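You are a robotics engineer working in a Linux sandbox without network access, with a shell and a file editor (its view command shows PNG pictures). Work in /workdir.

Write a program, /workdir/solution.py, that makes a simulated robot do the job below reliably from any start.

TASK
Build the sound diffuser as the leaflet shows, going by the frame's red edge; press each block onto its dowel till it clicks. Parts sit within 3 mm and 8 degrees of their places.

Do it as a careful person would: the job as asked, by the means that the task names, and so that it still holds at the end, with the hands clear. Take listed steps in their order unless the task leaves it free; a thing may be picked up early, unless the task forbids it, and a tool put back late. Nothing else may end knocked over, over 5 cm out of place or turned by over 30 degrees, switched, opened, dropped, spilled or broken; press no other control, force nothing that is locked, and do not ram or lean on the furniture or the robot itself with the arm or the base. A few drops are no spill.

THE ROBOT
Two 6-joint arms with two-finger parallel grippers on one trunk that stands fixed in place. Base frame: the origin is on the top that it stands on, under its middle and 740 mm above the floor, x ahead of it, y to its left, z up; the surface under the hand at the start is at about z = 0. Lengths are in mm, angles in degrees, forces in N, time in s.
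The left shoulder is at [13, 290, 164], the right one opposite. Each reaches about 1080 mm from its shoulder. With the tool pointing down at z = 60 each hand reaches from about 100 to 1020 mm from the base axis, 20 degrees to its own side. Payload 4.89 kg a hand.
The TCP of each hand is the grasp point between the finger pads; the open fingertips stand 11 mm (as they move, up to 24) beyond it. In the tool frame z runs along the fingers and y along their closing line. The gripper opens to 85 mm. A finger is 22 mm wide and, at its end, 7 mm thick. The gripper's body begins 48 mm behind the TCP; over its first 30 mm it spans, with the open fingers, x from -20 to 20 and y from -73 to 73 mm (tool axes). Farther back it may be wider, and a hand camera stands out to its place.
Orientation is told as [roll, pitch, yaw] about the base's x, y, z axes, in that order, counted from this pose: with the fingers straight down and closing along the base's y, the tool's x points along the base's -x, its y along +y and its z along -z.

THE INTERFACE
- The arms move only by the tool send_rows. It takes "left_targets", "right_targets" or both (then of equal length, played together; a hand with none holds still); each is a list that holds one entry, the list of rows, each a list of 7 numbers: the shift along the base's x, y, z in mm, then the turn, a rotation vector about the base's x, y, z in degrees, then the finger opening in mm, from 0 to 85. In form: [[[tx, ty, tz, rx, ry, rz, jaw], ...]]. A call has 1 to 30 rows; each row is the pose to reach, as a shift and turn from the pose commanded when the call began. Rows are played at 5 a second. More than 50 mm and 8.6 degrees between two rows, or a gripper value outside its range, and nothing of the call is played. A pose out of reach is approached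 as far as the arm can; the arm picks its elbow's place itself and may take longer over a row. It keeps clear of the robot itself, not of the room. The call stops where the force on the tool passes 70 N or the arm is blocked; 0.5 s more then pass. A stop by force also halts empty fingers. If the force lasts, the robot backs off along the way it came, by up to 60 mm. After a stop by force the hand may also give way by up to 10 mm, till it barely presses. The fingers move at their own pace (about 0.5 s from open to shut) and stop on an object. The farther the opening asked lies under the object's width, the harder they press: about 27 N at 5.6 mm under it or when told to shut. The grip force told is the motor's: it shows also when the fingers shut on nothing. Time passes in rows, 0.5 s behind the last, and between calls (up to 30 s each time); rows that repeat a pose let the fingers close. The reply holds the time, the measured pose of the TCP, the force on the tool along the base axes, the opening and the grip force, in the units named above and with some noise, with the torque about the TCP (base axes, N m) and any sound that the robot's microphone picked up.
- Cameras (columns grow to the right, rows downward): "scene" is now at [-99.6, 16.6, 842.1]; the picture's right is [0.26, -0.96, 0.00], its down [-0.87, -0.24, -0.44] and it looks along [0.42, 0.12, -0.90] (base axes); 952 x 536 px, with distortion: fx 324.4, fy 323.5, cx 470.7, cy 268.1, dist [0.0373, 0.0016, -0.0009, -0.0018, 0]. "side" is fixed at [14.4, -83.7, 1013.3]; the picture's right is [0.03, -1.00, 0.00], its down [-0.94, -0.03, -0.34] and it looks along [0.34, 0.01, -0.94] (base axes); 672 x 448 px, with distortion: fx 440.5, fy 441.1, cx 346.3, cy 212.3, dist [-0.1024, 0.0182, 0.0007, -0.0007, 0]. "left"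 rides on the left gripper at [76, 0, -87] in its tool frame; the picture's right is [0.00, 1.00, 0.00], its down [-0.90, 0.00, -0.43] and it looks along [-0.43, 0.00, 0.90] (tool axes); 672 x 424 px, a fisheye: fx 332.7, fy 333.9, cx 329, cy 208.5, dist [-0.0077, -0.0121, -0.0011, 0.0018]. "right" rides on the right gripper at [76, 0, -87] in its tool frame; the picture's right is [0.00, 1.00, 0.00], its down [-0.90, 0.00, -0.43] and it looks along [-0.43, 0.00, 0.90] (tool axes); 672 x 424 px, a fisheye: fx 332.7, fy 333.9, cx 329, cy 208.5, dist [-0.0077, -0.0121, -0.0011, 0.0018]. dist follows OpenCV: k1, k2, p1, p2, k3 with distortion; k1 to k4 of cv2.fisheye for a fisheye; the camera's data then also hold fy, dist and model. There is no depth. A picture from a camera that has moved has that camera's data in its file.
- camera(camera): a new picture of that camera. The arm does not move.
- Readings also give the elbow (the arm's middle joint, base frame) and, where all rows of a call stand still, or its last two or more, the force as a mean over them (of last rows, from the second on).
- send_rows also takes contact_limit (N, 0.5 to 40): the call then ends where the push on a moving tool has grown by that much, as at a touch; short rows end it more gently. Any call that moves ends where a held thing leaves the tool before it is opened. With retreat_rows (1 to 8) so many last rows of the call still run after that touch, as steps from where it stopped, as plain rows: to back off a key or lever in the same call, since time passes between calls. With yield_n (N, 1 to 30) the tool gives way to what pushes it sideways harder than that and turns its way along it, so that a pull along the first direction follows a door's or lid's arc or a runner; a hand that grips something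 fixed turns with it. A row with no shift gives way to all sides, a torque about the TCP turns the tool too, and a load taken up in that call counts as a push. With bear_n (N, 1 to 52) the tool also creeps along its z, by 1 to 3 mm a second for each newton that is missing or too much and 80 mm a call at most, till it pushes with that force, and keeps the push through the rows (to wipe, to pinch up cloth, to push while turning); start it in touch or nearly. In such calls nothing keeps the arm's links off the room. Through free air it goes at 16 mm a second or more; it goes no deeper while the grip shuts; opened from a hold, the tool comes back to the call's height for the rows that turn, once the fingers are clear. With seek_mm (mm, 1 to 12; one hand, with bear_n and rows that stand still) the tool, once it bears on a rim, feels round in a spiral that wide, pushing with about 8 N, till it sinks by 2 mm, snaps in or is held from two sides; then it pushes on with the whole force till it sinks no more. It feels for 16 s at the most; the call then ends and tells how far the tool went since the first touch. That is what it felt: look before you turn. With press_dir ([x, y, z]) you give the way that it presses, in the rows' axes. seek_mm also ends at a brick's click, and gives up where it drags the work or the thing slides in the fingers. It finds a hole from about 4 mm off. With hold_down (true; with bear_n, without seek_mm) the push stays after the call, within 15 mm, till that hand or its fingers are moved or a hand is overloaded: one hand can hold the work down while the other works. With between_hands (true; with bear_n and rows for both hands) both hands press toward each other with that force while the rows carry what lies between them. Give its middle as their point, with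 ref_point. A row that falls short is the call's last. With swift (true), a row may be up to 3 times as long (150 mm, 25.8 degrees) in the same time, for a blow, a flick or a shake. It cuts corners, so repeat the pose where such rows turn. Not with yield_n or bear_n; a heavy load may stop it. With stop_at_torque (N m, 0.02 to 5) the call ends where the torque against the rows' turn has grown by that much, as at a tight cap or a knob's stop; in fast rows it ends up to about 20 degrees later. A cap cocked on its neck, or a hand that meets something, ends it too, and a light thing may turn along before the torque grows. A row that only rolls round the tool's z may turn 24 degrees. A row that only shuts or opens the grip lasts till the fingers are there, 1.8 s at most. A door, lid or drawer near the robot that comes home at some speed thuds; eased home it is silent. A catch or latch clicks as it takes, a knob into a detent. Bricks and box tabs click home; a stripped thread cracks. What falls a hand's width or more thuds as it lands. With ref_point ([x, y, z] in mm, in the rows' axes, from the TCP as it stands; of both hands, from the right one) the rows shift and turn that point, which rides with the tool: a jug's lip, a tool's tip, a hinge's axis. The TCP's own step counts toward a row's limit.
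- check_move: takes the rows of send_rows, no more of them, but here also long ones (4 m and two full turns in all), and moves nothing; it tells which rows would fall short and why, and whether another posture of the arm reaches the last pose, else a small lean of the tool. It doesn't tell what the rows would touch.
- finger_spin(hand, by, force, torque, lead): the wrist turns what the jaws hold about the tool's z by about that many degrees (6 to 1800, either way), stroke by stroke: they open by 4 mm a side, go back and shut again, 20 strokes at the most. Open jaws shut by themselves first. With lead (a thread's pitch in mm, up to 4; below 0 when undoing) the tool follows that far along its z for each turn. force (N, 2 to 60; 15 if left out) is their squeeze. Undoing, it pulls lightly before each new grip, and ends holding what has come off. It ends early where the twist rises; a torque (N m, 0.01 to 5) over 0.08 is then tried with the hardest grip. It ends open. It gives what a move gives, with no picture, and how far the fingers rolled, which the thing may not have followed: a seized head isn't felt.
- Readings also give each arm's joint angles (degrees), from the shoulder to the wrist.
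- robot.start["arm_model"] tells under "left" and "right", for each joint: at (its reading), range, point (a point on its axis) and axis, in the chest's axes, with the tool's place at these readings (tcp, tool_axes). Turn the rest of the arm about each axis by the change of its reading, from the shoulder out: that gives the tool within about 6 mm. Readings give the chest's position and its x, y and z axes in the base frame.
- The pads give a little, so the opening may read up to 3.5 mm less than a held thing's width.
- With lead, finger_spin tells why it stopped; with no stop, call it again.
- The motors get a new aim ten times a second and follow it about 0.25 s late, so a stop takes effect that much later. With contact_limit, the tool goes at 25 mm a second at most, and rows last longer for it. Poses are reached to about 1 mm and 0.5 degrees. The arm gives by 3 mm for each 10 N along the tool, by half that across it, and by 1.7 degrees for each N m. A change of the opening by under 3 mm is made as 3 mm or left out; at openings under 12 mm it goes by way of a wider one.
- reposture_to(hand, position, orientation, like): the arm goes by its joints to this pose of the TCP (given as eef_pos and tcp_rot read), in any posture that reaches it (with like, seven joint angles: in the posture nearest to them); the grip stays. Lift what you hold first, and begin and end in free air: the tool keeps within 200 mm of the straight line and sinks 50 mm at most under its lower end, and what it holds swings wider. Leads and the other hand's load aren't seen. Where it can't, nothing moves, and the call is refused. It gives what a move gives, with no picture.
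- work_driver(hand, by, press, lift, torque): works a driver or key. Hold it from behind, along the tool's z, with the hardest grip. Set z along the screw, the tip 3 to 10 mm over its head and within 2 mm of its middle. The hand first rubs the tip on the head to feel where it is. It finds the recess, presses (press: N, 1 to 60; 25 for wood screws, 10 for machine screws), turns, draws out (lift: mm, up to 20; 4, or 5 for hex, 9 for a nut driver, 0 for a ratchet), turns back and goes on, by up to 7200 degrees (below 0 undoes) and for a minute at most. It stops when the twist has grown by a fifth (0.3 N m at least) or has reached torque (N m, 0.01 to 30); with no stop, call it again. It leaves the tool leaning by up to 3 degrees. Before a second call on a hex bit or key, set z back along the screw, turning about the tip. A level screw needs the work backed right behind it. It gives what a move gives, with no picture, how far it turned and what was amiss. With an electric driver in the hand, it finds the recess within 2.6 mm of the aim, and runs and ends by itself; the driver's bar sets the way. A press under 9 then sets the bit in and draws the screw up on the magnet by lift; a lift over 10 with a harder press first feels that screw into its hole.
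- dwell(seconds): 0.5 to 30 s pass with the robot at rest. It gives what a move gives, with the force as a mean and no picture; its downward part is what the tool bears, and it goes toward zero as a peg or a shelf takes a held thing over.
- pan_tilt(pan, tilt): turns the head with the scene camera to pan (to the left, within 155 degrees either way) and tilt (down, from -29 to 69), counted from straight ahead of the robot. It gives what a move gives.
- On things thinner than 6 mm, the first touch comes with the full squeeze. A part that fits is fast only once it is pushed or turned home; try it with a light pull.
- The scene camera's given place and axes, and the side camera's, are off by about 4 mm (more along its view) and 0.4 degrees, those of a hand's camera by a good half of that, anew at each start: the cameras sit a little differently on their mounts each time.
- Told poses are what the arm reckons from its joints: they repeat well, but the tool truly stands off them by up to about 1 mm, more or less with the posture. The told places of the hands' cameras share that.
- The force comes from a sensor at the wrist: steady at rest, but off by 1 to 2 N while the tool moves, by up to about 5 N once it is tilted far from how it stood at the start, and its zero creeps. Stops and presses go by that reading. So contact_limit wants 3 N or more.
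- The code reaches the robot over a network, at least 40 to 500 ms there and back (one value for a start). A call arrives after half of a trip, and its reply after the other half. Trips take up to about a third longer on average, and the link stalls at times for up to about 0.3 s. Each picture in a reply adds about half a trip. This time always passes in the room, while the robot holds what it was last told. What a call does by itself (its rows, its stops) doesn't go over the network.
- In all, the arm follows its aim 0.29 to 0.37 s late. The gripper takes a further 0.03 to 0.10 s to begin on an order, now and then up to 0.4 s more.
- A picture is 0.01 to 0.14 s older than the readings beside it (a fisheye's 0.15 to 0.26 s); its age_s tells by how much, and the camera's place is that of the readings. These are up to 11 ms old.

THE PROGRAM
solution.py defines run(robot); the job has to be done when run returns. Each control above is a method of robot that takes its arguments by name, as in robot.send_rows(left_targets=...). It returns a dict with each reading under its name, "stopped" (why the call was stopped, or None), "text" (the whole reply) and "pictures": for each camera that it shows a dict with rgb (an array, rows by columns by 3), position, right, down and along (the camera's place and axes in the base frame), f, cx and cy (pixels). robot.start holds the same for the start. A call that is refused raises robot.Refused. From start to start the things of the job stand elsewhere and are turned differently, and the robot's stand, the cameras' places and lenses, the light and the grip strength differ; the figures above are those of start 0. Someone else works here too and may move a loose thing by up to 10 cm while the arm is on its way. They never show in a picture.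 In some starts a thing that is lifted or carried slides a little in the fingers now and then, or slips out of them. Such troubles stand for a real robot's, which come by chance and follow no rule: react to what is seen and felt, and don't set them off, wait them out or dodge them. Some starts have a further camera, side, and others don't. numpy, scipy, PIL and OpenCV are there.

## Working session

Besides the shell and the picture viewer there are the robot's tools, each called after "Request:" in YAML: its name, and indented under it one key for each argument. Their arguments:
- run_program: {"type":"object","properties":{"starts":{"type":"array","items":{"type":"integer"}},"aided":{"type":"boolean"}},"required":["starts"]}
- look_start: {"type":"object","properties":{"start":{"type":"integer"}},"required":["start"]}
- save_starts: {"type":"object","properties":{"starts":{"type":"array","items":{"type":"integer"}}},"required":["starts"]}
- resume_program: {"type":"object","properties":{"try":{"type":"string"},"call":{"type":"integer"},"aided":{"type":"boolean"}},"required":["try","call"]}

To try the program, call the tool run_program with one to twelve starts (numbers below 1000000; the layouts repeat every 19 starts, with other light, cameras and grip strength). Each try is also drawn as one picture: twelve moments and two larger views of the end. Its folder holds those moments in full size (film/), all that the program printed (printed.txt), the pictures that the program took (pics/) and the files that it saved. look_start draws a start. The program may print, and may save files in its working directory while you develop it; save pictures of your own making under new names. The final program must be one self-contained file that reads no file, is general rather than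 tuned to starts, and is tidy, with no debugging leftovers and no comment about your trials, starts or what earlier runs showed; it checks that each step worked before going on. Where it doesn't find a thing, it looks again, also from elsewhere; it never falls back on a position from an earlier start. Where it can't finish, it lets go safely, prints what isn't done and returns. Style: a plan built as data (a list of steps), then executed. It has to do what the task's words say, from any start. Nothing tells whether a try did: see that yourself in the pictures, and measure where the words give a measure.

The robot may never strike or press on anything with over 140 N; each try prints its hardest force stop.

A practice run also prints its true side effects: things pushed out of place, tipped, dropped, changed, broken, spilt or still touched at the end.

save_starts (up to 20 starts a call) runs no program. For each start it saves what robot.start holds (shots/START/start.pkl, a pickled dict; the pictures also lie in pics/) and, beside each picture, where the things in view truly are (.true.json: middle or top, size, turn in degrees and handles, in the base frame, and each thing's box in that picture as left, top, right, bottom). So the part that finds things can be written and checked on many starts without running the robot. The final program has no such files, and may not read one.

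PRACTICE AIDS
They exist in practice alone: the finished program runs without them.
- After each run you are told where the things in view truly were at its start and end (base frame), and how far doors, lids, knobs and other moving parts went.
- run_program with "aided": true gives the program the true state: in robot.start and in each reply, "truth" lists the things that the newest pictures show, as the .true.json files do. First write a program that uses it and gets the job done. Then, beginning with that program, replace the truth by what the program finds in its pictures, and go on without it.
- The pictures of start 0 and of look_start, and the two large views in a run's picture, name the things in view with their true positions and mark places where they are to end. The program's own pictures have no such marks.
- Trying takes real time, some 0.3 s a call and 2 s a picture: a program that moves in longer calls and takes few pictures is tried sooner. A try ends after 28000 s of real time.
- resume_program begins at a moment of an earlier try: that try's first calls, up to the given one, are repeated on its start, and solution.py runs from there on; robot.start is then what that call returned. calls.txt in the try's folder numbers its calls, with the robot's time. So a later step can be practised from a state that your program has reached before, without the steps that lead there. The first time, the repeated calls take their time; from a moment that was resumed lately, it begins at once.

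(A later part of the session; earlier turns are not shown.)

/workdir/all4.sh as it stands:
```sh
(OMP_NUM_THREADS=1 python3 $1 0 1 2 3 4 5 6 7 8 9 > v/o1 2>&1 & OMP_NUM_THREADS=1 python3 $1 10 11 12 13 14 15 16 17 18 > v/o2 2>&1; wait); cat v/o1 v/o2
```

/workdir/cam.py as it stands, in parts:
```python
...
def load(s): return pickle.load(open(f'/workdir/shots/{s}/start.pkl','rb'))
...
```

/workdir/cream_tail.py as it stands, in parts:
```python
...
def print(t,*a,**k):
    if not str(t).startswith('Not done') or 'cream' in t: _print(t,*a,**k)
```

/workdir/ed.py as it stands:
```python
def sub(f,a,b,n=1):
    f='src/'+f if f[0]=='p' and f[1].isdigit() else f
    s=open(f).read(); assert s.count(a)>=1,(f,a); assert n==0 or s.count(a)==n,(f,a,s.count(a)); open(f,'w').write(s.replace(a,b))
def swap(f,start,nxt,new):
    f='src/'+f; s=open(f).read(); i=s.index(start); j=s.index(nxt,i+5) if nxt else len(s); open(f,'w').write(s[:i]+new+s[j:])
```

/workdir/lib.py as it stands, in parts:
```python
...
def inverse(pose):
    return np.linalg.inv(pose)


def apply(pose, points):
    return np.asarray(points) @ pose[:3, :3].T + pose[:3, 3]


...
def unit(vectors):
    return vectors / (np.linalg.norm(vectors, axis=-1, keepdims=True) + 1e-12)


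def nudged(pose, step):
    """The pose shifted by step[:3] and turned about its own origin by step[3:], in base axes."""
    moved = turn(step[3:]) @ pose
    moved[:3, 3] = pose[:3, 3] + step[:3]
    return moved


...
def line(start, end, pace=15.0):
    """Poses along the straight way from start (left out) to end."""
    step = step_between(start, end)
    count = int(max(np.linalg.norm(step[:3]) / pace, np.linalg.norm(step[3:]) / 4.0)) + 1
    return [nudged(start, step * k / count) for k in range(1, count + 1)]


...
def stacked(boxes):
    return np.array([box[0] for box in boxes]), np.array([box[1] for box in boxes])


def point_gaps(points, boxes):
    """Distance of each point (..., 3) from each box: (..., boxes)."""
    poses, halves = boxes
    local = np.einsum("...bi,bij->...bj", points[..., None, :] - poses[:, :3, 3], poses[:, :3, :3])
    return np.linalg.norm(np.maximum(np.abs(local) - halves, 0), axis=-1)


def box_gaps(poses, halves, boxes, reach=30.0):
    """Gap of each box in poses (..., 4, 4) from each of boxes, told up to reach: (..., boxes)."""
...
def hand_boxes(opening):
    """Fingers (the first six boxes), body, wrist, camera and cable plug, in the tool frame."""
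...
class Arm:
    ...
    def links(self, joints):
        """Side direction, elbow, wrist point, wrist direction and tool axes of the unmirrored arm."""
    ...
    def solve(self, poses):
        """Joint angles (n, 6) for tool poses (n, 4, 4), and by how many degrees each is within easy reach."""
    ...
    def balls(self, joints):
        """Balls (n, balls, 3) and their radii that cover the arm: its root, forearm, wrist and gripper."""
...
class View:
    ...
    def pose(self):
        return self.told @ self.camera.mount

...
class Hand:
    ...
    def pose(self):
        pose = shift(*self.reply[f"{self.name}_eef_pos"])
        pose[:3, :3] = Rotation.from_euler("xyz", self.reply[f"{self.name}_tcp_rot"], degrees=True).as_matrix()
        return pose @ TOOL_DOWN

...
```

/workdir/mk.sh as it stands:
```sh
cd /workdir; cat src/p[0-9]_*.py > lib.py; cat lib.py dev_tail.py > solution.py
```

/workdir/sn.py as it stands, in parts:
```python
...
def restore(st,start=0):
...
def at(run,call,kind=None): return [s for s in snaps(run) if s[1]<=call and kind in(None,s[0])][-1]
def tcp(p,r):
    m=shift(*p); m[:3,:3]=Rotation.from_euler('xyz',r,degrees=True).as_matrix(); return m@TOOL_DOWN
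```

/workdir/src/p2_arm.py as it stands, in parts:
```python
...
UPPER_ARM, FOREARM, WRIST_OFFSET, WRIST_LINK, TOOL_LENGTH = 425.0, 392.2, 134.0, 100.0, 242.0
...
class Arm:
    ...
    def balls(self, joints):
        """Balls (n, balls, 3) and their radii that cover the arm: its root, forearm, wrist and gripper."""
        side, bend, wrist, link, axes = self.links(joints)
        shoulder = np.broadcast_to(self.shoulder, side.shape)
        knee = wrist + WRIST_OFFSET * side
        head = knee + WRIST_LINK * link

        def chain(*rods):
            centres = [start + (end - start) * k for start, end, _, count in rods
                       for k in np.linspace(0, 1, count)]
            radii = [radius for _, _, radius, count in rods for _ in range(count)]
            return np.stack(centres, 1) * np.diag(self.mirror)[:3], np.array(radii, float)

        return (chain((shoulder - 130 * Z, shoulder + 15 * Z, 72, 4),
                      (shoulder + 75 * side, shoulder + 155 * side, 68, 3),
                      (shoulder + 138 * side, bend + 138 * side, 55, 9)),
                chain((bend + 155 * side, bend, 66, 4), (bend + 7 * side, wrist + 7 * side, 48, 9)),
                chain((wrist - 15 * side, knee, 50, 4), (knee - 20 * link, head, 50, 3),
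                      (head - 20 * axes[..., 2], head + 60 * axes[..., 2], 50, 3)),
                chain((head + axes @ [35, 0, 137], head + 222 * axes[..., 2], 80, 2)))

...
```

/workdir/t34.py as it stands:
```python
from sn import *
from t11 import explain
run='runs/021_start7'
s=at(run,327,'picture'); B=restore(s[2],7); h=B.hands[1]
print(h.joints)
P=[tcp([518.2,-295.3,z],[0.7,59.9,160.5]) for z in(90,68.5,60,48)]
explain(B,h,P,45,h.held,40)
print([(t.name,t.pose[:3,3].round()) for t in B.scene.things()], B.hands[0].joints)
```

```bash
cd /workdir && cat src/p4_hand.py; cat dev_tail.py
```

```text
# ---------------------------------------------------------------- moving a hand

OPEN, GRIP = 85.0, 30.0
GIVE = 0.36


def paced(start, path, speed):
    """Picks the poses of a dense path that make rows of at most speed mm, easing in and out."""
    path = [start] + list(path)
    steps = np.array([distance(a, b) for a, b in zip(path, path[1:])])
    along = np.concatenate([[0], np.cumsum(np.maximum(steps[:, 0] / speed, steps[:, 1] / 7.0) + 1e-6)])
    weights = np.array([0.5] + [1.0] * max(int(np.ceil(along[-1] - 1.3)), 0) + [0.55, 0.25])
    poses = []
    for mark in np.cumsum(weights) / weights.sum() * along[-1]:
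        k = min(np.searchsorted(along, mark), len(path) - 1)
        part = (mark - along[k - 1]) / (along[k] - along[k - 1])
        poses.append(nudged(path[k - 1], step_between(path[k - 1], path[k]) * part))
    return poses


class Hand:
    """One arm with its gripper and camera.

    aim is the pose that it was last told, trimmed to what it reads, and standby its posture while the other arm
    works. It holds the block held, whose pose from the tool is in_hand. failures are poses that it did not manage.
    """

    def __init__(self, robot, name):
        self.robot, self.name = robot, name
        self.arm, self.camera = Arm(name, robot.start), Camera()
        self.reply = robot.start
        self.aim, self.opening = self.pose, OPEN
        self.lens = inverse(self.pose) @ told_pose(robot.start["pictures"][name])
        self.parking = self.arm.poses(PARKED[None])[0]
        self.standby = self.joints
        self.held = self.in_hand = None
        self.clicked = False
        self.failures = deque(maxlen=4)

    @property
    def pose(self):
        pose = shift(*self.reply[f"{self.name}_eef_pos"])
        pose[:3, :3] = Rotation.from_euler("xyz", self.reply[f"{self.name}_tcp_rot"], degrees=True).as_matrix()
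        return pose @ TOOL_DOWN

    @property
    def joints(self):
        return np.delete(self.reply[f"{self.name}_joint angles"], 2)

    @property
    def gap(self):
        return self.reply[f"{self.name}_finger_gap"]

    @property
    def parked(self):
        return distance(self.aim, self.parking)[0] < 20

    @property
    def gripping(self):
        return self.held is not None and abs(self.gap - self.held.width_in(self.in_hand)) < 3.5

    def send(self, poses, **options):
        """Plays the poses as rows. Tells whether they ran to their end."""
        while poses:
            count = 1
            while count < min(len(poses), 30) and distance(self.aim, poses[count])[1] < 150:
                count += 1
            rows = [[*map(float, step_between(self.aim, pose)), float(self.opening)] for pose in poses[:count]]
            self.reply = self.robot.send_rows(**{f"{self.name}_targets": [rows]}, **options)
            self.clicked |= any(word in row for row in self.reply["text"].splitlines()
                                if row.startswith("heard") for word in ("snap", "click"))
            if self.reply["stopped"]:
                on_line = "row's line" in self.reply["stopped"]
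                self.aim = nearest([self.aim] + poses[:count], self.pose) if on_line else self.pose
                return False
            self.aim, poses = poses[count - 1], poses[count:]
        if "bear_n" not in options:
            self.aim = nudged(self.aim, np.clip(step_between(self.aim, self.pose), -1, 1) * [0.4, 0.4, 0.4, 0, 0, 0])
        return True

    def shortfall(self, goal):
        """Notes that the goal was not reached, and gives the mishap for it."""
        self.aim = self.pose
        self.failures.append(goal)
        return Mishap(f"the {self.name} hand fell short of its goal")

    def follow(self, path, speed=45.0):
        """Follows a path through free air to its end."""
        for _ in range(3):
            if not self.send(paced(self.aim, path, speed) + path[-1:]):
                raise Mishap(f"the {self.name} hand was {self.reply['stopped']}")
            error = step_between(self.aim, self.pose)
            if np.abs(error).max() < 0.8:
                return
            self.aim, path = nudged(self.aim, error * (np.abs(error) > 0.55)), path[-1:]
            if np.linalg.norm(error[:3]) > 25 or np.linalg.norm(error[3:]) > 8:
                break
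        raise self.shortfall(path[-1])

    def straight(self, goal, speed=25.0):
        self.follow(line(self.aim, goal), speed)

    def feel(self, goal, limit, pace=5.0):
        """Goes slowly toward the goal. Tells whether it was stopped on the way."""
        stopped = not self.send(line(self.aim, goal, pace), contact_limit=limit)
        if not stopped and distance(goal, self.pose)[0] > 4 + GIVE * limit:
            raise self.shortfall(goal)
        return stopped

    def square_up(self):
        """The arm lets small errors of turn stand; a short twist and back makes it take them out."""
        if distance(self.aim, self.pose)[1] > 0.25:
            self.send([self.aim @ turn(Z, 1.6), self.aim, self.aim])

    def seek(self):
        """Feels round with the held block till it sinks onto what it bears on, and pushes it on."""
        self.send([self.aim] * 3, bear_n=16.0, seek_mm=3.0)
        self.aim = self.pose

    def press(self, force):
        """Pushes along the fingers with this force."""
        if self.send([self.aim] * 8, bear_n=force):
            self.aim = self.aim @ shift(z=(inverse(self.aim) @ self.pose)[2, 3] + GIVE * force)

    def set_jaw(self, opening):
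        self.opening = opening
        self.send([self.aim] * 2)


# ======== development logging
import time as _time, pickle as _pickle
np.set_printoptions(precision=2,suppress=True,linewidth=200)
_LOG=open('log.txt','w'); _N=[0]; _T=[0.]; _SNAP=[]
def _log(*a):
    print('%d t%.0f'%(_N[0],_T[0]),*a,file=_LOG,flush=True)
class _Proxy:
    def __init__(s,r): s._r=r; s.start=r.start; s.Refused=r.Refused
    def __getattr__(s,n):
        f=getattr(s._r,n)
        def g(**k):
            if _N[0]>900: raise SystemExit('too long')
            _N[0]+=1; r=f(**k); _T[0]=r.get('time_s',_T[0]); s.last=r
            if n=='send_rows':
                h='left' if 'left_targets' in k else 'right'
                o={a:b for a,b in k.items() if 'targets' not in a}
                _log('   rows',h[0],len(k[h+'_targets'][0]),o or '',r[h+'_eef_pos'],r[h+'_tcp_rot'],'F',r[h+'_contact_force'],'gap',r[h+'_finger_gap'],(r['stopped'] or '').replace('the force on the tool changed by as much as was asked','CONTACT').split('; the commanded')[0].split('hand): ')[-1][:90],[l for l in r['text'].splitlines() if l.startswith('heard')] or '')
            return r
        return g
def _state(B):
    sc=B.scene
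    return dict(things=[(t.name,t.pose,getattr(t,'seat',None),getattr(t,'bore_known',None)) for t in [sc.frame,sc.leaflet]+sc.blocks],area=np.packbits(sc.area),bare=np.packbits(sc.bare),certain=sc.certain,
        hands={h.name:dict(reply={k:v for k,v in h.reply.items() if k.startswith(h.name)},aim=h.aim,opening=h.opening,lens=h.lens,standby=h.standby,mount=h.camera.mount,mat=h.camera.mat,held=h.held and sc.blocks.index(h.held),in_hand=h.in_hand) for h in B.hands})
def _wrap(cls,name,after=None):
    f=getattr(cls,name)
    def g(self,*a,**k):
        _log(name,*[getattr(x,'name',x if isinstance(x,(tuple,bool,str)) and not isinstance(x,Pick) else '') for x in a]); t=_time.process_time()
        if name in('advance','recover'): _SNAP.append((name,_N[0],_state(self)))
        try: r=f(self,*a,**k)
        except Mishap as m:
            if not getattr(m,'told',0): _log('!!',name,m); m.told=1
            raise
        if after: after(self,r,*a)
        return r
    setattr(cls,name,g)
_pc=Builder.picture
def _picture(self,hand):
    v=_pc(self,hand); _SNAP.append(('picture',_N[0],_state(self),hand.name)); return v
Builder.picture=_picture
def _sv(self,r):
    for t in self.scene.movable(): _log('    ',t.name,t.pose[:3,3],t.pose[:3,2])
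def _lk(self,v,hand):
    if hand.held: _log('     inhand',hand.in_hand[:3,3],hand.in_hand[:3,2],hand.in_hand[:3,0])
for _n in('inspect','take','set_down','mount','lower','press_home','recover','advance','move_aside'): _wrap(Builder,_n)
_wrap(Builder,'survey',_sv); _wrap(Builder,'look',_lk)
_rf=Builder.refit
def _refit(self,t,v,slack):
    p=t.pose
    try: _rf(self,t,v,slack)
    finally: _log('     refit',t.name,step_between(p,t.pose),'sharp %.2f'%sharpness(t,[v],self.scene.things(),2.0)); _SNAP.append(('refit',_N[0],_state(self)))
Builder.refit=_refit
_hc=hole_contrast
def hole_contrast(b,e,v,o):
    r=_hc(b,e,v,o)
    if r is not None:
        _log('     hole',b.name,e,'%.2f'%r)
        g=np.arange(-24,24,.6); U,V=np.meshgrid(g,g)
        cv2.imwrite('hole_%d_%s_%.2f.png'%(_N[0],b.colour,r),v.colours_at(v.project(apply(b.pose,np.stack([U,V,0*U+e*b.height/2],-1)))).clip(0,255)[:,:,::-1].astype(np.uint8))
    return r
_mi=measure_in_hand
def measure_in_hand(b,v,t):
    r=_mi(b,v,t); _log('     inhand sharp %.2f'%r); return r
_run=run
def run(robot):
    try: _run(_Proxy(robot))
    except SystemExit as e: print('dev cut:',e)
    finally: _log('end cpu %.0f'%_time.process_time()); _pickle.dump(_SNAP,open('snap.pkl','wb'))
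```

```bash
cd /workdir && cat >> t34.py <<'E'
j=h.arm.solve([P[2]])[0]
side,bend,wrist,link,axes=h.arm.links(j); m=np.diag(h.arm.mirror)[:3]
knee=wrist+134*side; head=knee+100*link
print('bend',bend*m,'wrist',wrist*m,'knee',knee*m,'head',head*m,'link',link*m,'side',side*m)
b=[t for t in B.scene.blocks if t.colour=='brown'][0]; print(b.pose.round(2),b.half)
for n,(c,r) in zip('root fore wrist grip'.split(),h.arm.balls(j)):
    print(n,(point_gaps(c,stacked([(b.pose,b.half)]))[0,:,0]).round(),r)
parts=stacked(hand_boxes(45)); print(box_gaps(P[2]@parts[0],parts[1],stacked([(b.pose,b.half)])).round().T)
print(apply(inverse(P[2]),apply(b.pose,np.array(list(itertools.product((1,-1),repeat=3)))*b.half)).round())
E
python3 t34.py | tail -28; cat runs/022_start7/printed.txt | tail -30; ls runs/022_start7/film runs/022_start7/pics | tail -30
```

```text
[  56.7   54.7   80.6  189.6  120.9 -159.3]
    left [ 518. -295.   90.] [ 0.81 -0.3  -0.5 ] [  57.   55.   81.  190.  121. -159.] {'hand': 30, 'boards': 30, 'post': 30, 'fore-post': 32, 'wrist-thing': 36}
    left [ 518. -295.   68.] [ 0.81 -0.3  -0.5 ] [  57.   57.   80.  191.  121. -159.] {'hand': 15, 'boards': 30, 'post': 30, 'fore-thing': 24, 'fore-post': 36, 'wrist-thing': 19}
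    left [ 518. -295.   60.] [ 0.81 -0.3  -0.5 ] [  57.   58.   80.  192.  121. -159.] {'hand': 8, 'boards': 30, 'post': 30, 'fore-thing': 18, 'fore-post': 38, 'wrist-thing': 12}
    left [ 518. -295.   48.] [ 0.81 -0.3  -0.5 ] [  57.   59.   80.  193.  121. -159.] {'hand': -3, 'boards': 19, 'post': 30, 'fore-thing': 10, 'wrist-thing': 5}
[('frame', array([319.,  39.,   1.])), ('leaflet', array([485.,  54.,   0.])), ('cream block', array([342., -22.,  36.])), ('cream block', array([277.,  58.,  36.])), ('orange block', array([380.,  62.,  50.])), ('orange block', array([300.,  -3.,  50.])), ('teal block', array([297., 100.,  64.])), ('teal block', array([ 327., -209.,   81.])), ('brown block', array([ 401., -221.,   31.])), ('brown block', array([389., 293.,  30.]))] [ 69.9 -22.2  62.1  40.2  89.9   0. ]
bend [[257.2  119.7  391.01]] wrist [[ 401.73 -100.21  100.2 ]] knee [[ 289.75 -173.81  100.2 ]] head [[ 321.84 -222.63  181.36]] link [[ 0.32 -0.49  0.81]] side [[-0.84 -0.55  0.  ]]
[[   0.01   -0.92    0.38  400.58]
 [  -0.      0.38    0.92 -221.07]
 [  -1.     -0.01    0.     30.76]
 [   0.      0.      0.      1.  ]] [22.5 22.5 62. ]
root [670. 670. 674. 681. 680. 684. 690. 687. 649. 613. 579. 549. 523. 501. 483. 471.] [72. 72. 72. 72. 68. 68. 68. 55. 55. 55. 55. 55. 55. 55. 55. 55.]
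fore [475. 464. 459. 459. 459. 410. 361. 312. 263. 214. 166. 117.  70.] [66. 66. 66. 66. 48. 48. 48. 48. 48. 48. 48. 48. 48.]
wrist [ 80.  66.  84. 109. 112. 112. 138. 154. 123.  98.] [50. 50. 50. 50. 50. 50. 50. 50. 50. 50.]
grip [99. 99.] [80. 80.]
[[30. 30. 30. 30. 30. 30. 30. 23. 30.  8.]]
[[-122.  -93. -109.]
 [-126.   31. -113.]
 [ -99.  -91.  -70.]
 [-103.   33.  -74.]
 [ -84.  -92. -132.]
 [ -87.   32. -136.]
 [ -61.  -90.  -93.]
 [ -64.   34.  -97.]]
every row is in reach
[518.4, -295.1, 66.1] [0.7, 59.9, 160.5] [-3.3, 3.7, -0.5] [56.7, 57.1, 0.0, 80.2, 191.6, 120.9, -159.3] None []
[518.4, -295.3, 63.8] [0.7, 59.9, 160.5] [-3.4, 3.7, -0.6] [56.7, 57.4, 0.0, 80.2, 191.8, 120.9, -159.3] None []
[518.5, -295.1, 62.9] [0.7, 59.9, 160.5] [-3.4, 3.7, -0.5] [56.7, 57.5, 0.0, 80.2, 191.9, 120.9, -159.3] None []
[518.4, -295.4, 60.4] [0.7, 59.9, 160.5] [-3.6, 3.3, -0.8] [56.7, 57.7, 0.0, 80.1, 192.1, 120.9, -159.3] None []
[518.4, -295.4, 58.3] [0.7, 59.9, 160.5] [-3.5, 3.2, -0.9] [56.7, 57.9, 0.0, 80.0, 192.2, 120.9, -159.3] None []
[518.6, -295.7, 58.4] [0.8, 60.0, 160.6] [-3.4, 3.4, -0.7] [56.7, 58.0, 0.0, 80.0, 192.3, 120.9, -159.3] None []
[519.3, -295.7, 57.8] [1.0, 60.1, 160.8] [-3.6, 3.8, -0.7] [56.6, 58.1, 0.0, 79.9, 192.5, 120.9, -159.3] None []
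runs/022_start7/film:
00_0s.png
01_42s.png
02_68s.png
03_115s.png
04_152s.png
05_219s.png
06_273s.png
07_398s.png
08_497s.png
09_683s.png
10_803s.png
11_853s.png

runs/022_start7/pics:
389_scene.json
389_scene.png
390_right.json
390_right.png
```

```bash
cd /workdir && tail -40 runs/022_start7/solution.py; head -3 runs/022_start7/calls.txt; tail -16 runs/022_start7/calls.txt | cut -c1-200; sed -n 326,332p runs/021_start7/calls.txt | cut -c1-200
```

```text
                    vain_surveys += 1
                    self.recover()
                    vain_surveys = 0
                self.advance(step)
            except (Mishap, self.robot.Refused) as mishap:
                print(f"The {step.colour} block for {step.place}: {mishap}.")
                self.scene.certain = False
                self.planner.whim += 0.15
            if self.rider_at(step.place) and self.rider_at(step.place).pressed:
                return True
        return False

    def finish(self):
        for hand in self.hands:
            with contextlib.suppress(Mishap, self.robot.Refused):
                if not hand.parked:
                    self.empty(hand)
                    self.park(hand)


def run(robot):
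    builder = Builder(robot)
    for step in PLAN:
        if not builder.carry_out(step):
            break
    builder.finish()
    for step in PLAN:
        block = builder.rider_at(step.place)
        if not (block and block.clicked):
            print(f"Not done: the {step.colour} block for {step.place} "
                  + ("has not clicked." if block else "is not on its dowel."))

def run(robot):
    rows=[[0,0,-2.0*k,0,0,0,30.0] for k in range(1,11)]
    print(robot.check_move(left_targets=[rows])['text'][:900])
    for k in range(7):
        r=robot.send_rows(left_targets=[[[0,0,-2.0,0,0,0,30.0]]*2],contact_limit=4.0)
        print(r['left_eef_pos'],r['left_tcp_rot'],r['left_contact_force'],r['left_joint angles'],r['stopped'],[l for l in r['text'].splitlines() if 'short' in l or 'reach' in l or 'heard' in l])
    robot.pan_tilt(pan=-20,tilt=66)
    robot.camera(camera='scene'); robot.camera(camera='right')
1 2.6 s send_rows
2 5.1 s send_rows
3 10.6 s send_rows
324 828.4 s camera
325 834.9 s send_rows
326 836.9 s send_rows
327 837.3 s camera
328 839.7 s send_rows
329 840.1 s check_move
330 841.6 s send_rows
331 843.0 s send_rows
332 844.5 s send_rows
333 845.9 s send_rows
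334 847.4 s send_rows
335 848.8 s send_rows
336 850.3 s send_rows
337 851.9 s pan_tilt
338 852.3 s camera
339 852.9 s camera
326 836.9 s send_rows
327 837.3 s camera
328 839.7 s send_rows
329 843.0 s send_rows
330 845.9 s send_rows
331 847.8 s send_rows
332 851.6 s send_rows
```

View /workdir/runs/022_start7/pics/389_scene.png

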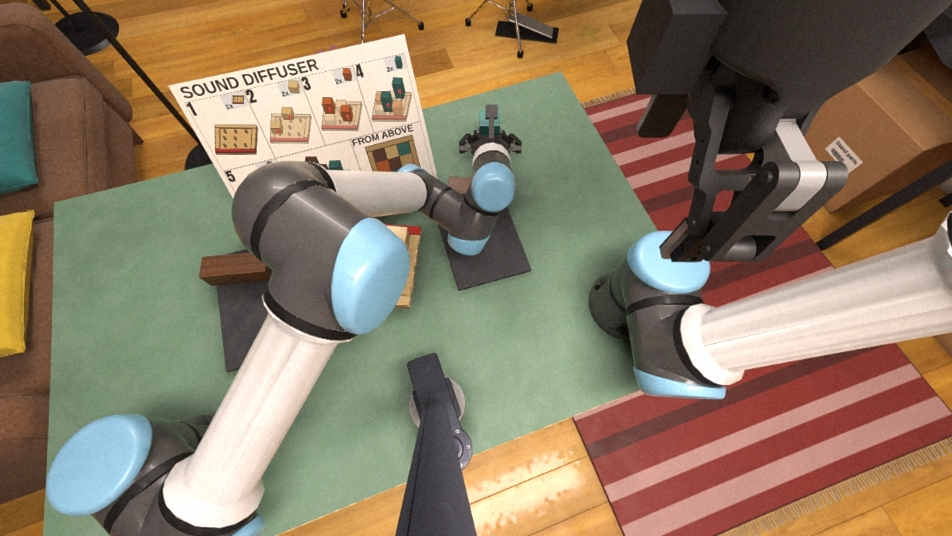

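```bash
cd /workdir && cat > solution.py <<'E'
import numpy as np
def run(robot):
    def mv(x,y,z,**k): return robot.send_rows(left_targets=[[[x,y,z,0,0,0,30.0]]*2],**k)
    for name,(dx,dy) in (('wrist away',(0.38*24,0.92*24)),('wrist nearer',(-0.38*36,-0.92*36))):
        mv(0,0,12); mv(dx,dy,0); r=mv(0,0,-12); print(name)
        for k in range(8):
            r=mv(0,0,-2.0,contact_limit=4.0)
            print(r['left_eef_pos'],r['left_tcp_rot'],r['left_contact_force'],(r['stopped'] or '')[:30])
            if r['stopped']: break
        mv(0,0,2.0*(k+1))
E
```

```text
(no output)
```

Request:
resume_program:
  try: "021_start7"
  call: 328
  aided: true

```text
start 7: the program ran to its end; ended at 875 s after 24 calls; force stops 0; side effects: df teal1 is still touched; picture: runs/023_start7/film.png
truly, at the start (base frame, mm): diffuser frame middle [319.0, 40.0, 18.0], turned 66.0 degrees; cream diffuser block middle [313.0, 320.0, 28.0], turned 19.0 degrees; cream diffuser block middle [191.0, -163.0, 26.0], turned 179.0 degrees; orange diffuser block middle [226.0, 235.0, 31.0], turned -50.0 degrees; orange diffuser block middle [209.0, -243.0, 31.0], turned 87.0 degrees; teal diffuser block middle [323.0, 227.0, 56.0], turned -87.0 degrees; teal diffuser block middle [324.0, -209.0, 31.0], turned 149.0 degrees; brown diffuser block middle [389.0, 292.0, 31.0], turned 64.0 degrees; brown diffuser block middle [401.0, -221.0, 31.0], turned 62.0 degrees; diffuser leaflet middle [578.0, 53.0, 133.0], turned -91.0 degrees; second block board middle [323.0, -196.0, 4.0], turned -93.0 degrees; first block board middle [319.0, 270.0, 4.0], turned -91.0 degrees
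truly, at the end (base frame, mm): diffuser frame middle [319.0, 39.0, 18.0], turned 65.0 degrees; cream diffuser block middle [277.0, 59.0, 35.0], turned 65.0 degrees; cream diffuser block middle [342.0, -22.0, 35.0], turned 65.0 degrees; orange diffuser block middle [381.0, 62.0, 49.0], turned -115.0 degrees; orange diffuser block middle [300.0, -3.0, 49.0], turned -115.0 degrees; teal diffuser block middle [296.0, 101.0, 63.0], turned -24.0 degrees; teal diffuser block middle [525.0, -311.0, 64.0], turned 160.0 degrees; brown diffuser block middle [389.0, 292.0, 31.0], turned 90.0 degrees; brown diffuser block middle [403.0, -222.0, 31.0], turned 49.0 degrees; second block board middle [324.0, -198.0, 4.0], turned -94.0 degrees; diffuser leaflet middle [578.0, 53.0, 133.0], turned -91.0 degrees
wrist away
[527.6, -273.3, 66.0] [0.7, 59.9, 160.5] [-3.7, 3.3, 0.0] 
[527.6, -273.2, 64.6] [0.7, 59.9, 160.5] [-3.2, 3.2, -0.4] 
[527.5, -273.3, 62.3] [0.7, 59.9, 160.5] [-3.6, 3.6, 0.0] 
[527.6, -273.6, 60.4] [0.7, 59.9, 160.5] [-3.2, 3.4, -0.3] 
[527.8, -273.4, 58.3] [0.7, 59.9, 160.5] [-3.5, 3.4, -0.7] 
[527.8, -273.3, 56.9] [0.7, 59.9, 160.5] [-3.6, 3.4, -0.7] 
[527.8, -273.4, 56.4] [0.5, 60.0, 160.4] [-3.9, 3.6, 3.3] 
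[527.8, -273.4, 56.4] [0.5, 59.9, 160.4] [-2.9, 3.5, 1.2] stopped in row 2 (left hand): 
wrist nearer
[514.5, -306.3, 70.2] [0.7, 59.9, 160.5] [-3.5, 3.8, -0.8] 
[514.6, -306.5, 68.7] [0.7, 59.9, 160.5] [-3.6, 3.2, -0.7] 
[514.8, -306.9, 68.9] [0.9, 60.1, 160.7] [-3.2, 3.4, -0.2] 
[515.2, -307.3, 69.7] [1.1, 60.2, 160.9] [-3.2, 3.2, -0.4] 
[515.0, -307.7, 70.2] [1.3, 60.4, 161.0] [-3.1, 3.5, -0.4] 
[515.4, -308.3, 70.8] [1.5, 60.5, 161.2] [-3.2, 3.3, -0.5] 
[515.8, -308.5, 71.4] [1.8, 60.7, 161.5] [-3.2, 3.3, -0.9] 
[516.0, -309.0, 71.7] [2.0, 60.8, 161.7] [-3.1, 3.3, -0.4]
```

```bash
cd /workdir && cat > t35.py <<'E'
from sn import *
run='runs/021_start7'
s=at(run,327,'picture'); B=restore(s[2],7); h=B.hands[1]
c=json.load(open('runs/022_start7/pics/389_scene.json')); im=cv2.imread('runs/022_start7/pics/389_scene.png')
print({k:v for k,v in c.items()})
R=np.array([c['right'],c['down'],c['along']]); K=np.array([[c['f'],0,c['cx']],[0,c['fy'],c['cy']],[0,0,1]])
def pr(p):
    q=(np.atleast_2d(p)-c['position'])@R.T
    return cv2.projectPoints(q,np.zeros(3),np.zeros(3),K,np.array(c['dist'],float))[0][:,0],q[:,2]
k=6; x0,y0=380,90; big=cv2.resize(im[y0:y0+190,x0:x0+170],None,fx=k,fy=k,interpolation=cv2.INTER_CUBIC)
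T=lambda u:tuple(int(v) for v in ((u-[x0,y0]+.5)*k))
j=np.array([[56.6, 58.1, 79.9, 192.5, 120.9, -159.3]])
for (cs,rs) in h.arm.balls(j)[1:3]:
    u,d=pr(cs[0])
    for a,b,r in zip(u,d,rs): cv2.circle(big,T(a),int(k*c['f']*r/b),(0,255,255),1); cv2.circle(big,T(a),3,(0,0,255),-1)
b=[t for t in B.scene.blocks if t.colour=='brown'][0]
C=np.array(list(itertools.product((1,-1),repeat=3))); u,_=pr(apply(b.pose,C*b.half))
for i in range(8):
    for m in range(i):
        if (C[i]!=C[m]).sum()==1: cv2.line(big,T(u[i]),T(u[m]),(255,0,255),1)
cv2.imwrite('v/b.png',big)
print(B.robot.start['arm_model']['left'])
E
python3 t35.py
```

```text
{'position': [-103.8, -20.3, 839.8], 'right': [-0.3403, -0.9403, 0.0], 'down': [-0.8588, 0.3108, -0.4072], 'along': [0.3829, -0.1386, -0.9133], 'f': 435.3, 'cx': 470.7, 'cy': 268.1, 'fy': 434.1, 'dist': [0.0373, 0.0016, -0.0009, -0.0018, 0], 'model': 'radial', 'age_s': 0.042}
{'at': [33.45, 13.19, 0.0, 84.9, 98.21, 90.03, 33.48], 'range': [[-170.0, 170.0], [-95.0, 112.0], [0.0, 0.0], [2.0, 164.0], [-66.0, 273.0], [-170.0, 170.0], [-175.0, 175.0]], 'point': [[60.0, 420.0, 0.0], [-16.1, 304.9, 0.0], [-16.1, 304.9, 0.0], [137.0, 360.7, 413.8], [460.9, 146.8, 358.7], [390.8, 40.8, 358.7], [474.5, -14.4, 258.9]], 'axis': [[0.0, 0.0, -1.0], [0.5512, 0.8343, 0.0], [0.0, 0.0, 0.0], [0.5512, 0.8343, 0.0], [-0.5512, -0.8343, 0.0], [0.8343, -0.5512, 0.0021], [-0.0021, 0.0007, 1.0]], 'slides': [False, False, False, False, False, False, False], 'tcp': [474.8, -14.5, 116.8], 'tool_axes': [[-1.0, -0.0006, -0.0021], [-0.0006, 1.0, -0.0007], [0.0021, -0.0007, -1.0]]}
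```

View /workdir/v/b.png

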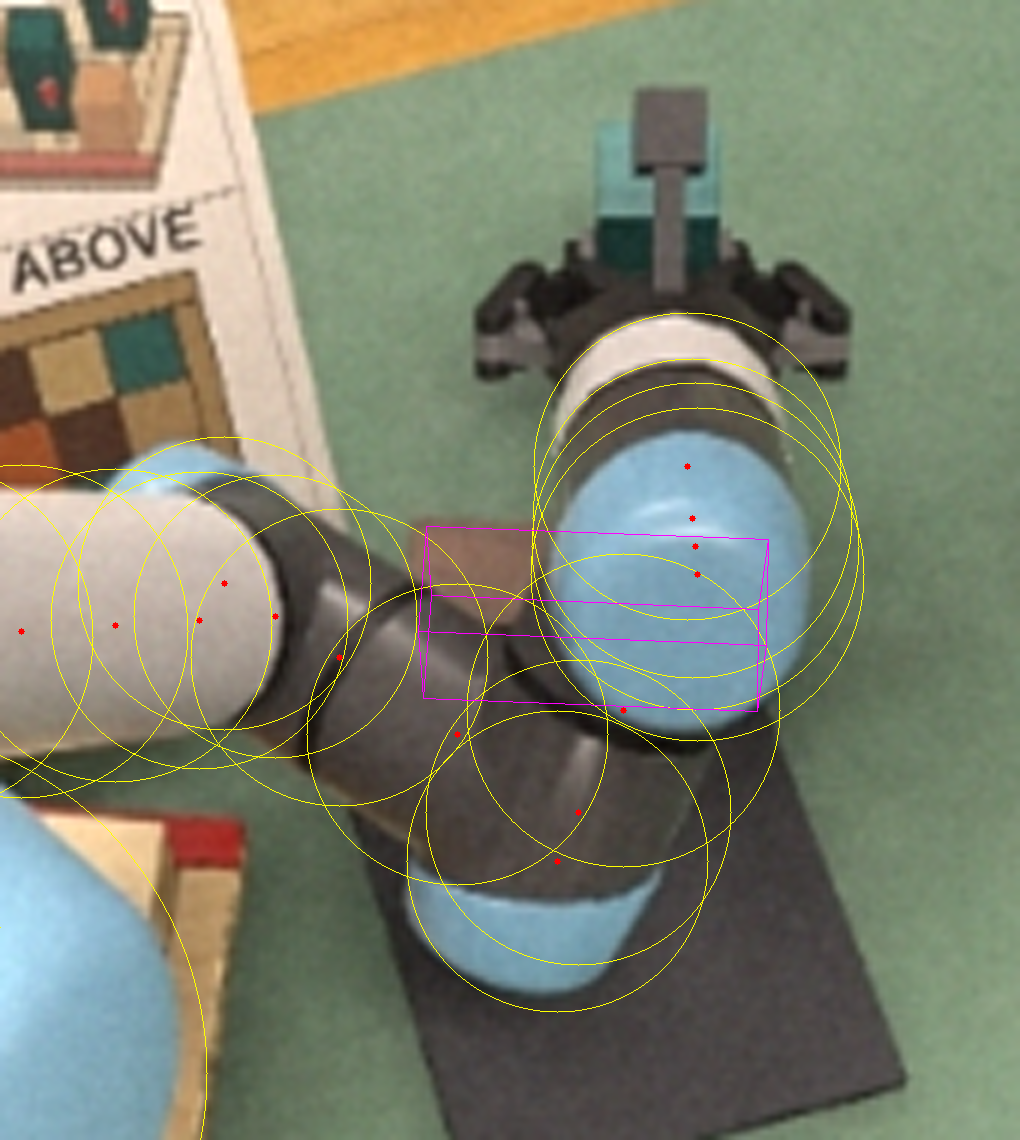

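```bash
cd /workdir && cat > t36.py <<'E'
from sn import *
run='runs/021_start7'
s=at(run,327,'picture'); B=restore(s[2],7); h=B.hands[1]
b=[t for t in B.scene.blocks if t.colour=='brown'][0]
m=np.diag(h.arm.mirror)[:3]
for yaw in (67.6,62):
  pose=nudged(b.pose,np.array([0,0,0,0,0,yaw-67.6]))
  g=np.stack(np.meshgrid(*[np.linspace(-x,x,40) for x in b.half]),-1).reshape(-1,3); G=apply(pose,g)
  for name,p in (('orig',[518.4,-295.4,58.3]),('near',[514.6,-306.5,68.7]),('away',[527.8,-273.4,56.4])):
    j=h.arm.solve([tcp(p,[0.7,59.9,160.5])])[0]
    side,bend,wrist,link,axes=[v[0] for v in h.arm.links(j)]; side,bend,wrist,link=side*m,bend*m,wrist*m,link*m
    f=unit(wrist-bend); n=np.cross(side,f)
    L=(G-wrist)@np.array([f,side,n]).T
    i=np.argmin(np.hypot(L[:,0],L[:,2])+1e3*(L[:,1]>134)); k=np.argmin(np.linalg.norm(L-[25,7,0],axis=1))
    print(yaw,name,'radial',L[i].round(),np.hypot(L[i,0],L[i,2]).round(1),'ext ball',np.linalg.norm(L[k]-[25,7,0]).round(1))
E
python3 t36.py
```

```text
67.6 orig radial [65. 29.  4.] 64.9 ext ball 45.7
67.6 near radial [ 67.  20. -11.] 67.7 ext ball 45.2
67.6 away radial [72. 49. 20.] 74.9 ext ball 66.3
62 orig radial [67. 24.  7.] 67.8 ext ball 46.3
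62 near radial [70. 15. -9.] 70.0 ext ball 46.0
62 away radial [75. 44. 23.] 78.3 ext ball 66.3
```

```bash
cd /workdir && python3 - <<'E'
from ed import *
sub('src/p2_arm.py',"""                chain((bend + 155 * side, bend, 66, 4), (bend + 7 * side, wrist + 7 * side, 48, 9)),""",
"""                chain((bend + 155 * side, bend, 66, 4), (bend + 7 * side, wrist + 7 * side + overhang, 48, 10)),""")
sub('src/p2_arm.py',"""        head = knee + WRIST_LINK * link

""","""        head = knee + WRIST_LINK * link
        overhang = 32 * unit(wrist - bend)

""")
E
sh mk.sh; python3 t34.py | sed -n 2,5p; time sh all4.sh dry.py
```

```text
    left [ 518. -295.   90.] [ 0.81 -0.3  -0.5 ] [  57.   55.   81.  190.  121. -159.] {'hand': 30, 'boards': 30, 'post': 30, 'fore-thing': 11, 'fore-post': 32, 'wrist-thing': 36, 'hand-fore': 35}
    left [ 518. -295.   68.] [ 0.81 -0.3  -0.5 ] [  57.   57.   80.  191.  121. -159.] {'hand': 15, 'boards': 30, 'post': 30, 'fore-thing': -6, 'fore-post': 36, 'wrist-thing': 19, 'hand-fore': 35}
    left [ 518. -295.   60.] [ 0.81 -0.3  -0.5 ] [  57.   58.   80.  192.  121. -159.] {'hand': 8, 'boards': 30, 'post': 30, 'fore-thing': -11, 'fore-post': 38, 'wrist-thing': 12, 'hand-fore': 36}
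    left [ 518. -295.   48.] [ 0.81 -0.3  -0.5 ] [  57.   59.   80.  193.  121. -159.] {'hand': -3, 'boards': 19, 'post': 30, 'fore-thing': -17, 'wrist-thing': 5, 'hand-fore': 36}
0 True Cr Cr or^ Ol ol_ ol^ Ol Tl tl^ Tl Bl bl^ Bl 25
1 True Cr Cr ol^ Or or_ or^ Or Tr tr_ tr^ Tr bl^ Bl br^ Bl 23
2 True Cr cr^ Cr or^ Ol bl^ tr^ ol^ Ol Tl tr^ Tl Bl bl^ Bl 22
3 True Cl Cl or_ or^ Or ol^ Or Tr Tr bl^ Bl br^ Br 15
4 True cr^ Cr Cr ol^ Ol bl^ tr^ or_ or^ Or Tr tl^ Tl Bl bl^ Bl 35
5 True Cr Cr or_ or^ Ol or^ Or Tr tr^ Tr Br br^ Bl 39
6 True Cr Cr ol^ Ol ol^ Ol Tl tl^ Tl bl_ bl^ Bl bl^ Bl 28
7 True Cr Cl or^ Or or^ Or Tr tr^ Tr br^ Br br^ Bl 18
8 True Cl cr^ Cr or_ or^ Or or^ Or Tr tr^ Tr br^ Br br^ Bl 36
9 True Cr cl^ Cl ol_ ol^ Ol ol_ ol^ Ol Tl tl^ Tl bl^ Bl br^ Br 23
10 True Cr Cr or_ or^ Or or_ or^ Or Tr tr^ Tr bl^ Bl bl^ Bl 74
11 True Cr Cl ol^ Ol ol^ Ol Tl tl^ Tr br^ Br br^ Br 19
12 True Cr Cr or^ Or or_ or^ Ol Tl tl^ Tl bl^ Br bl^ Bl 31
13 True Cr Cr or^ Or or_ or^ Or Tr tr^ Tr bl^ Bl bl^ Bl 20
14 True Cr Cr or_ or^ Or or_ or^ Or Tr tr^ Tr br^ Br br^ Bl 41
15 True Cr Cr ol^ Ol ol^ Ol Tl tl^ Tl br^ Br br^ Bl 18
16 True cl^ Cl Cl ol^ Ol ol_ ol^ Ol Tl tl^ Tl br^ Br br^ Br 22
17 True Cr cr^ Cr or^ Or or^ Or Tr tl^ Tr Br br^ Br 18
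18 True Cr Cl ol^ Ol ol_ ol^ Ol Tl tl^ Tl bl^ Bl bl^ Bl 19
real	4m28.661s
user	8m44.612s
sys	0m2.990s
```

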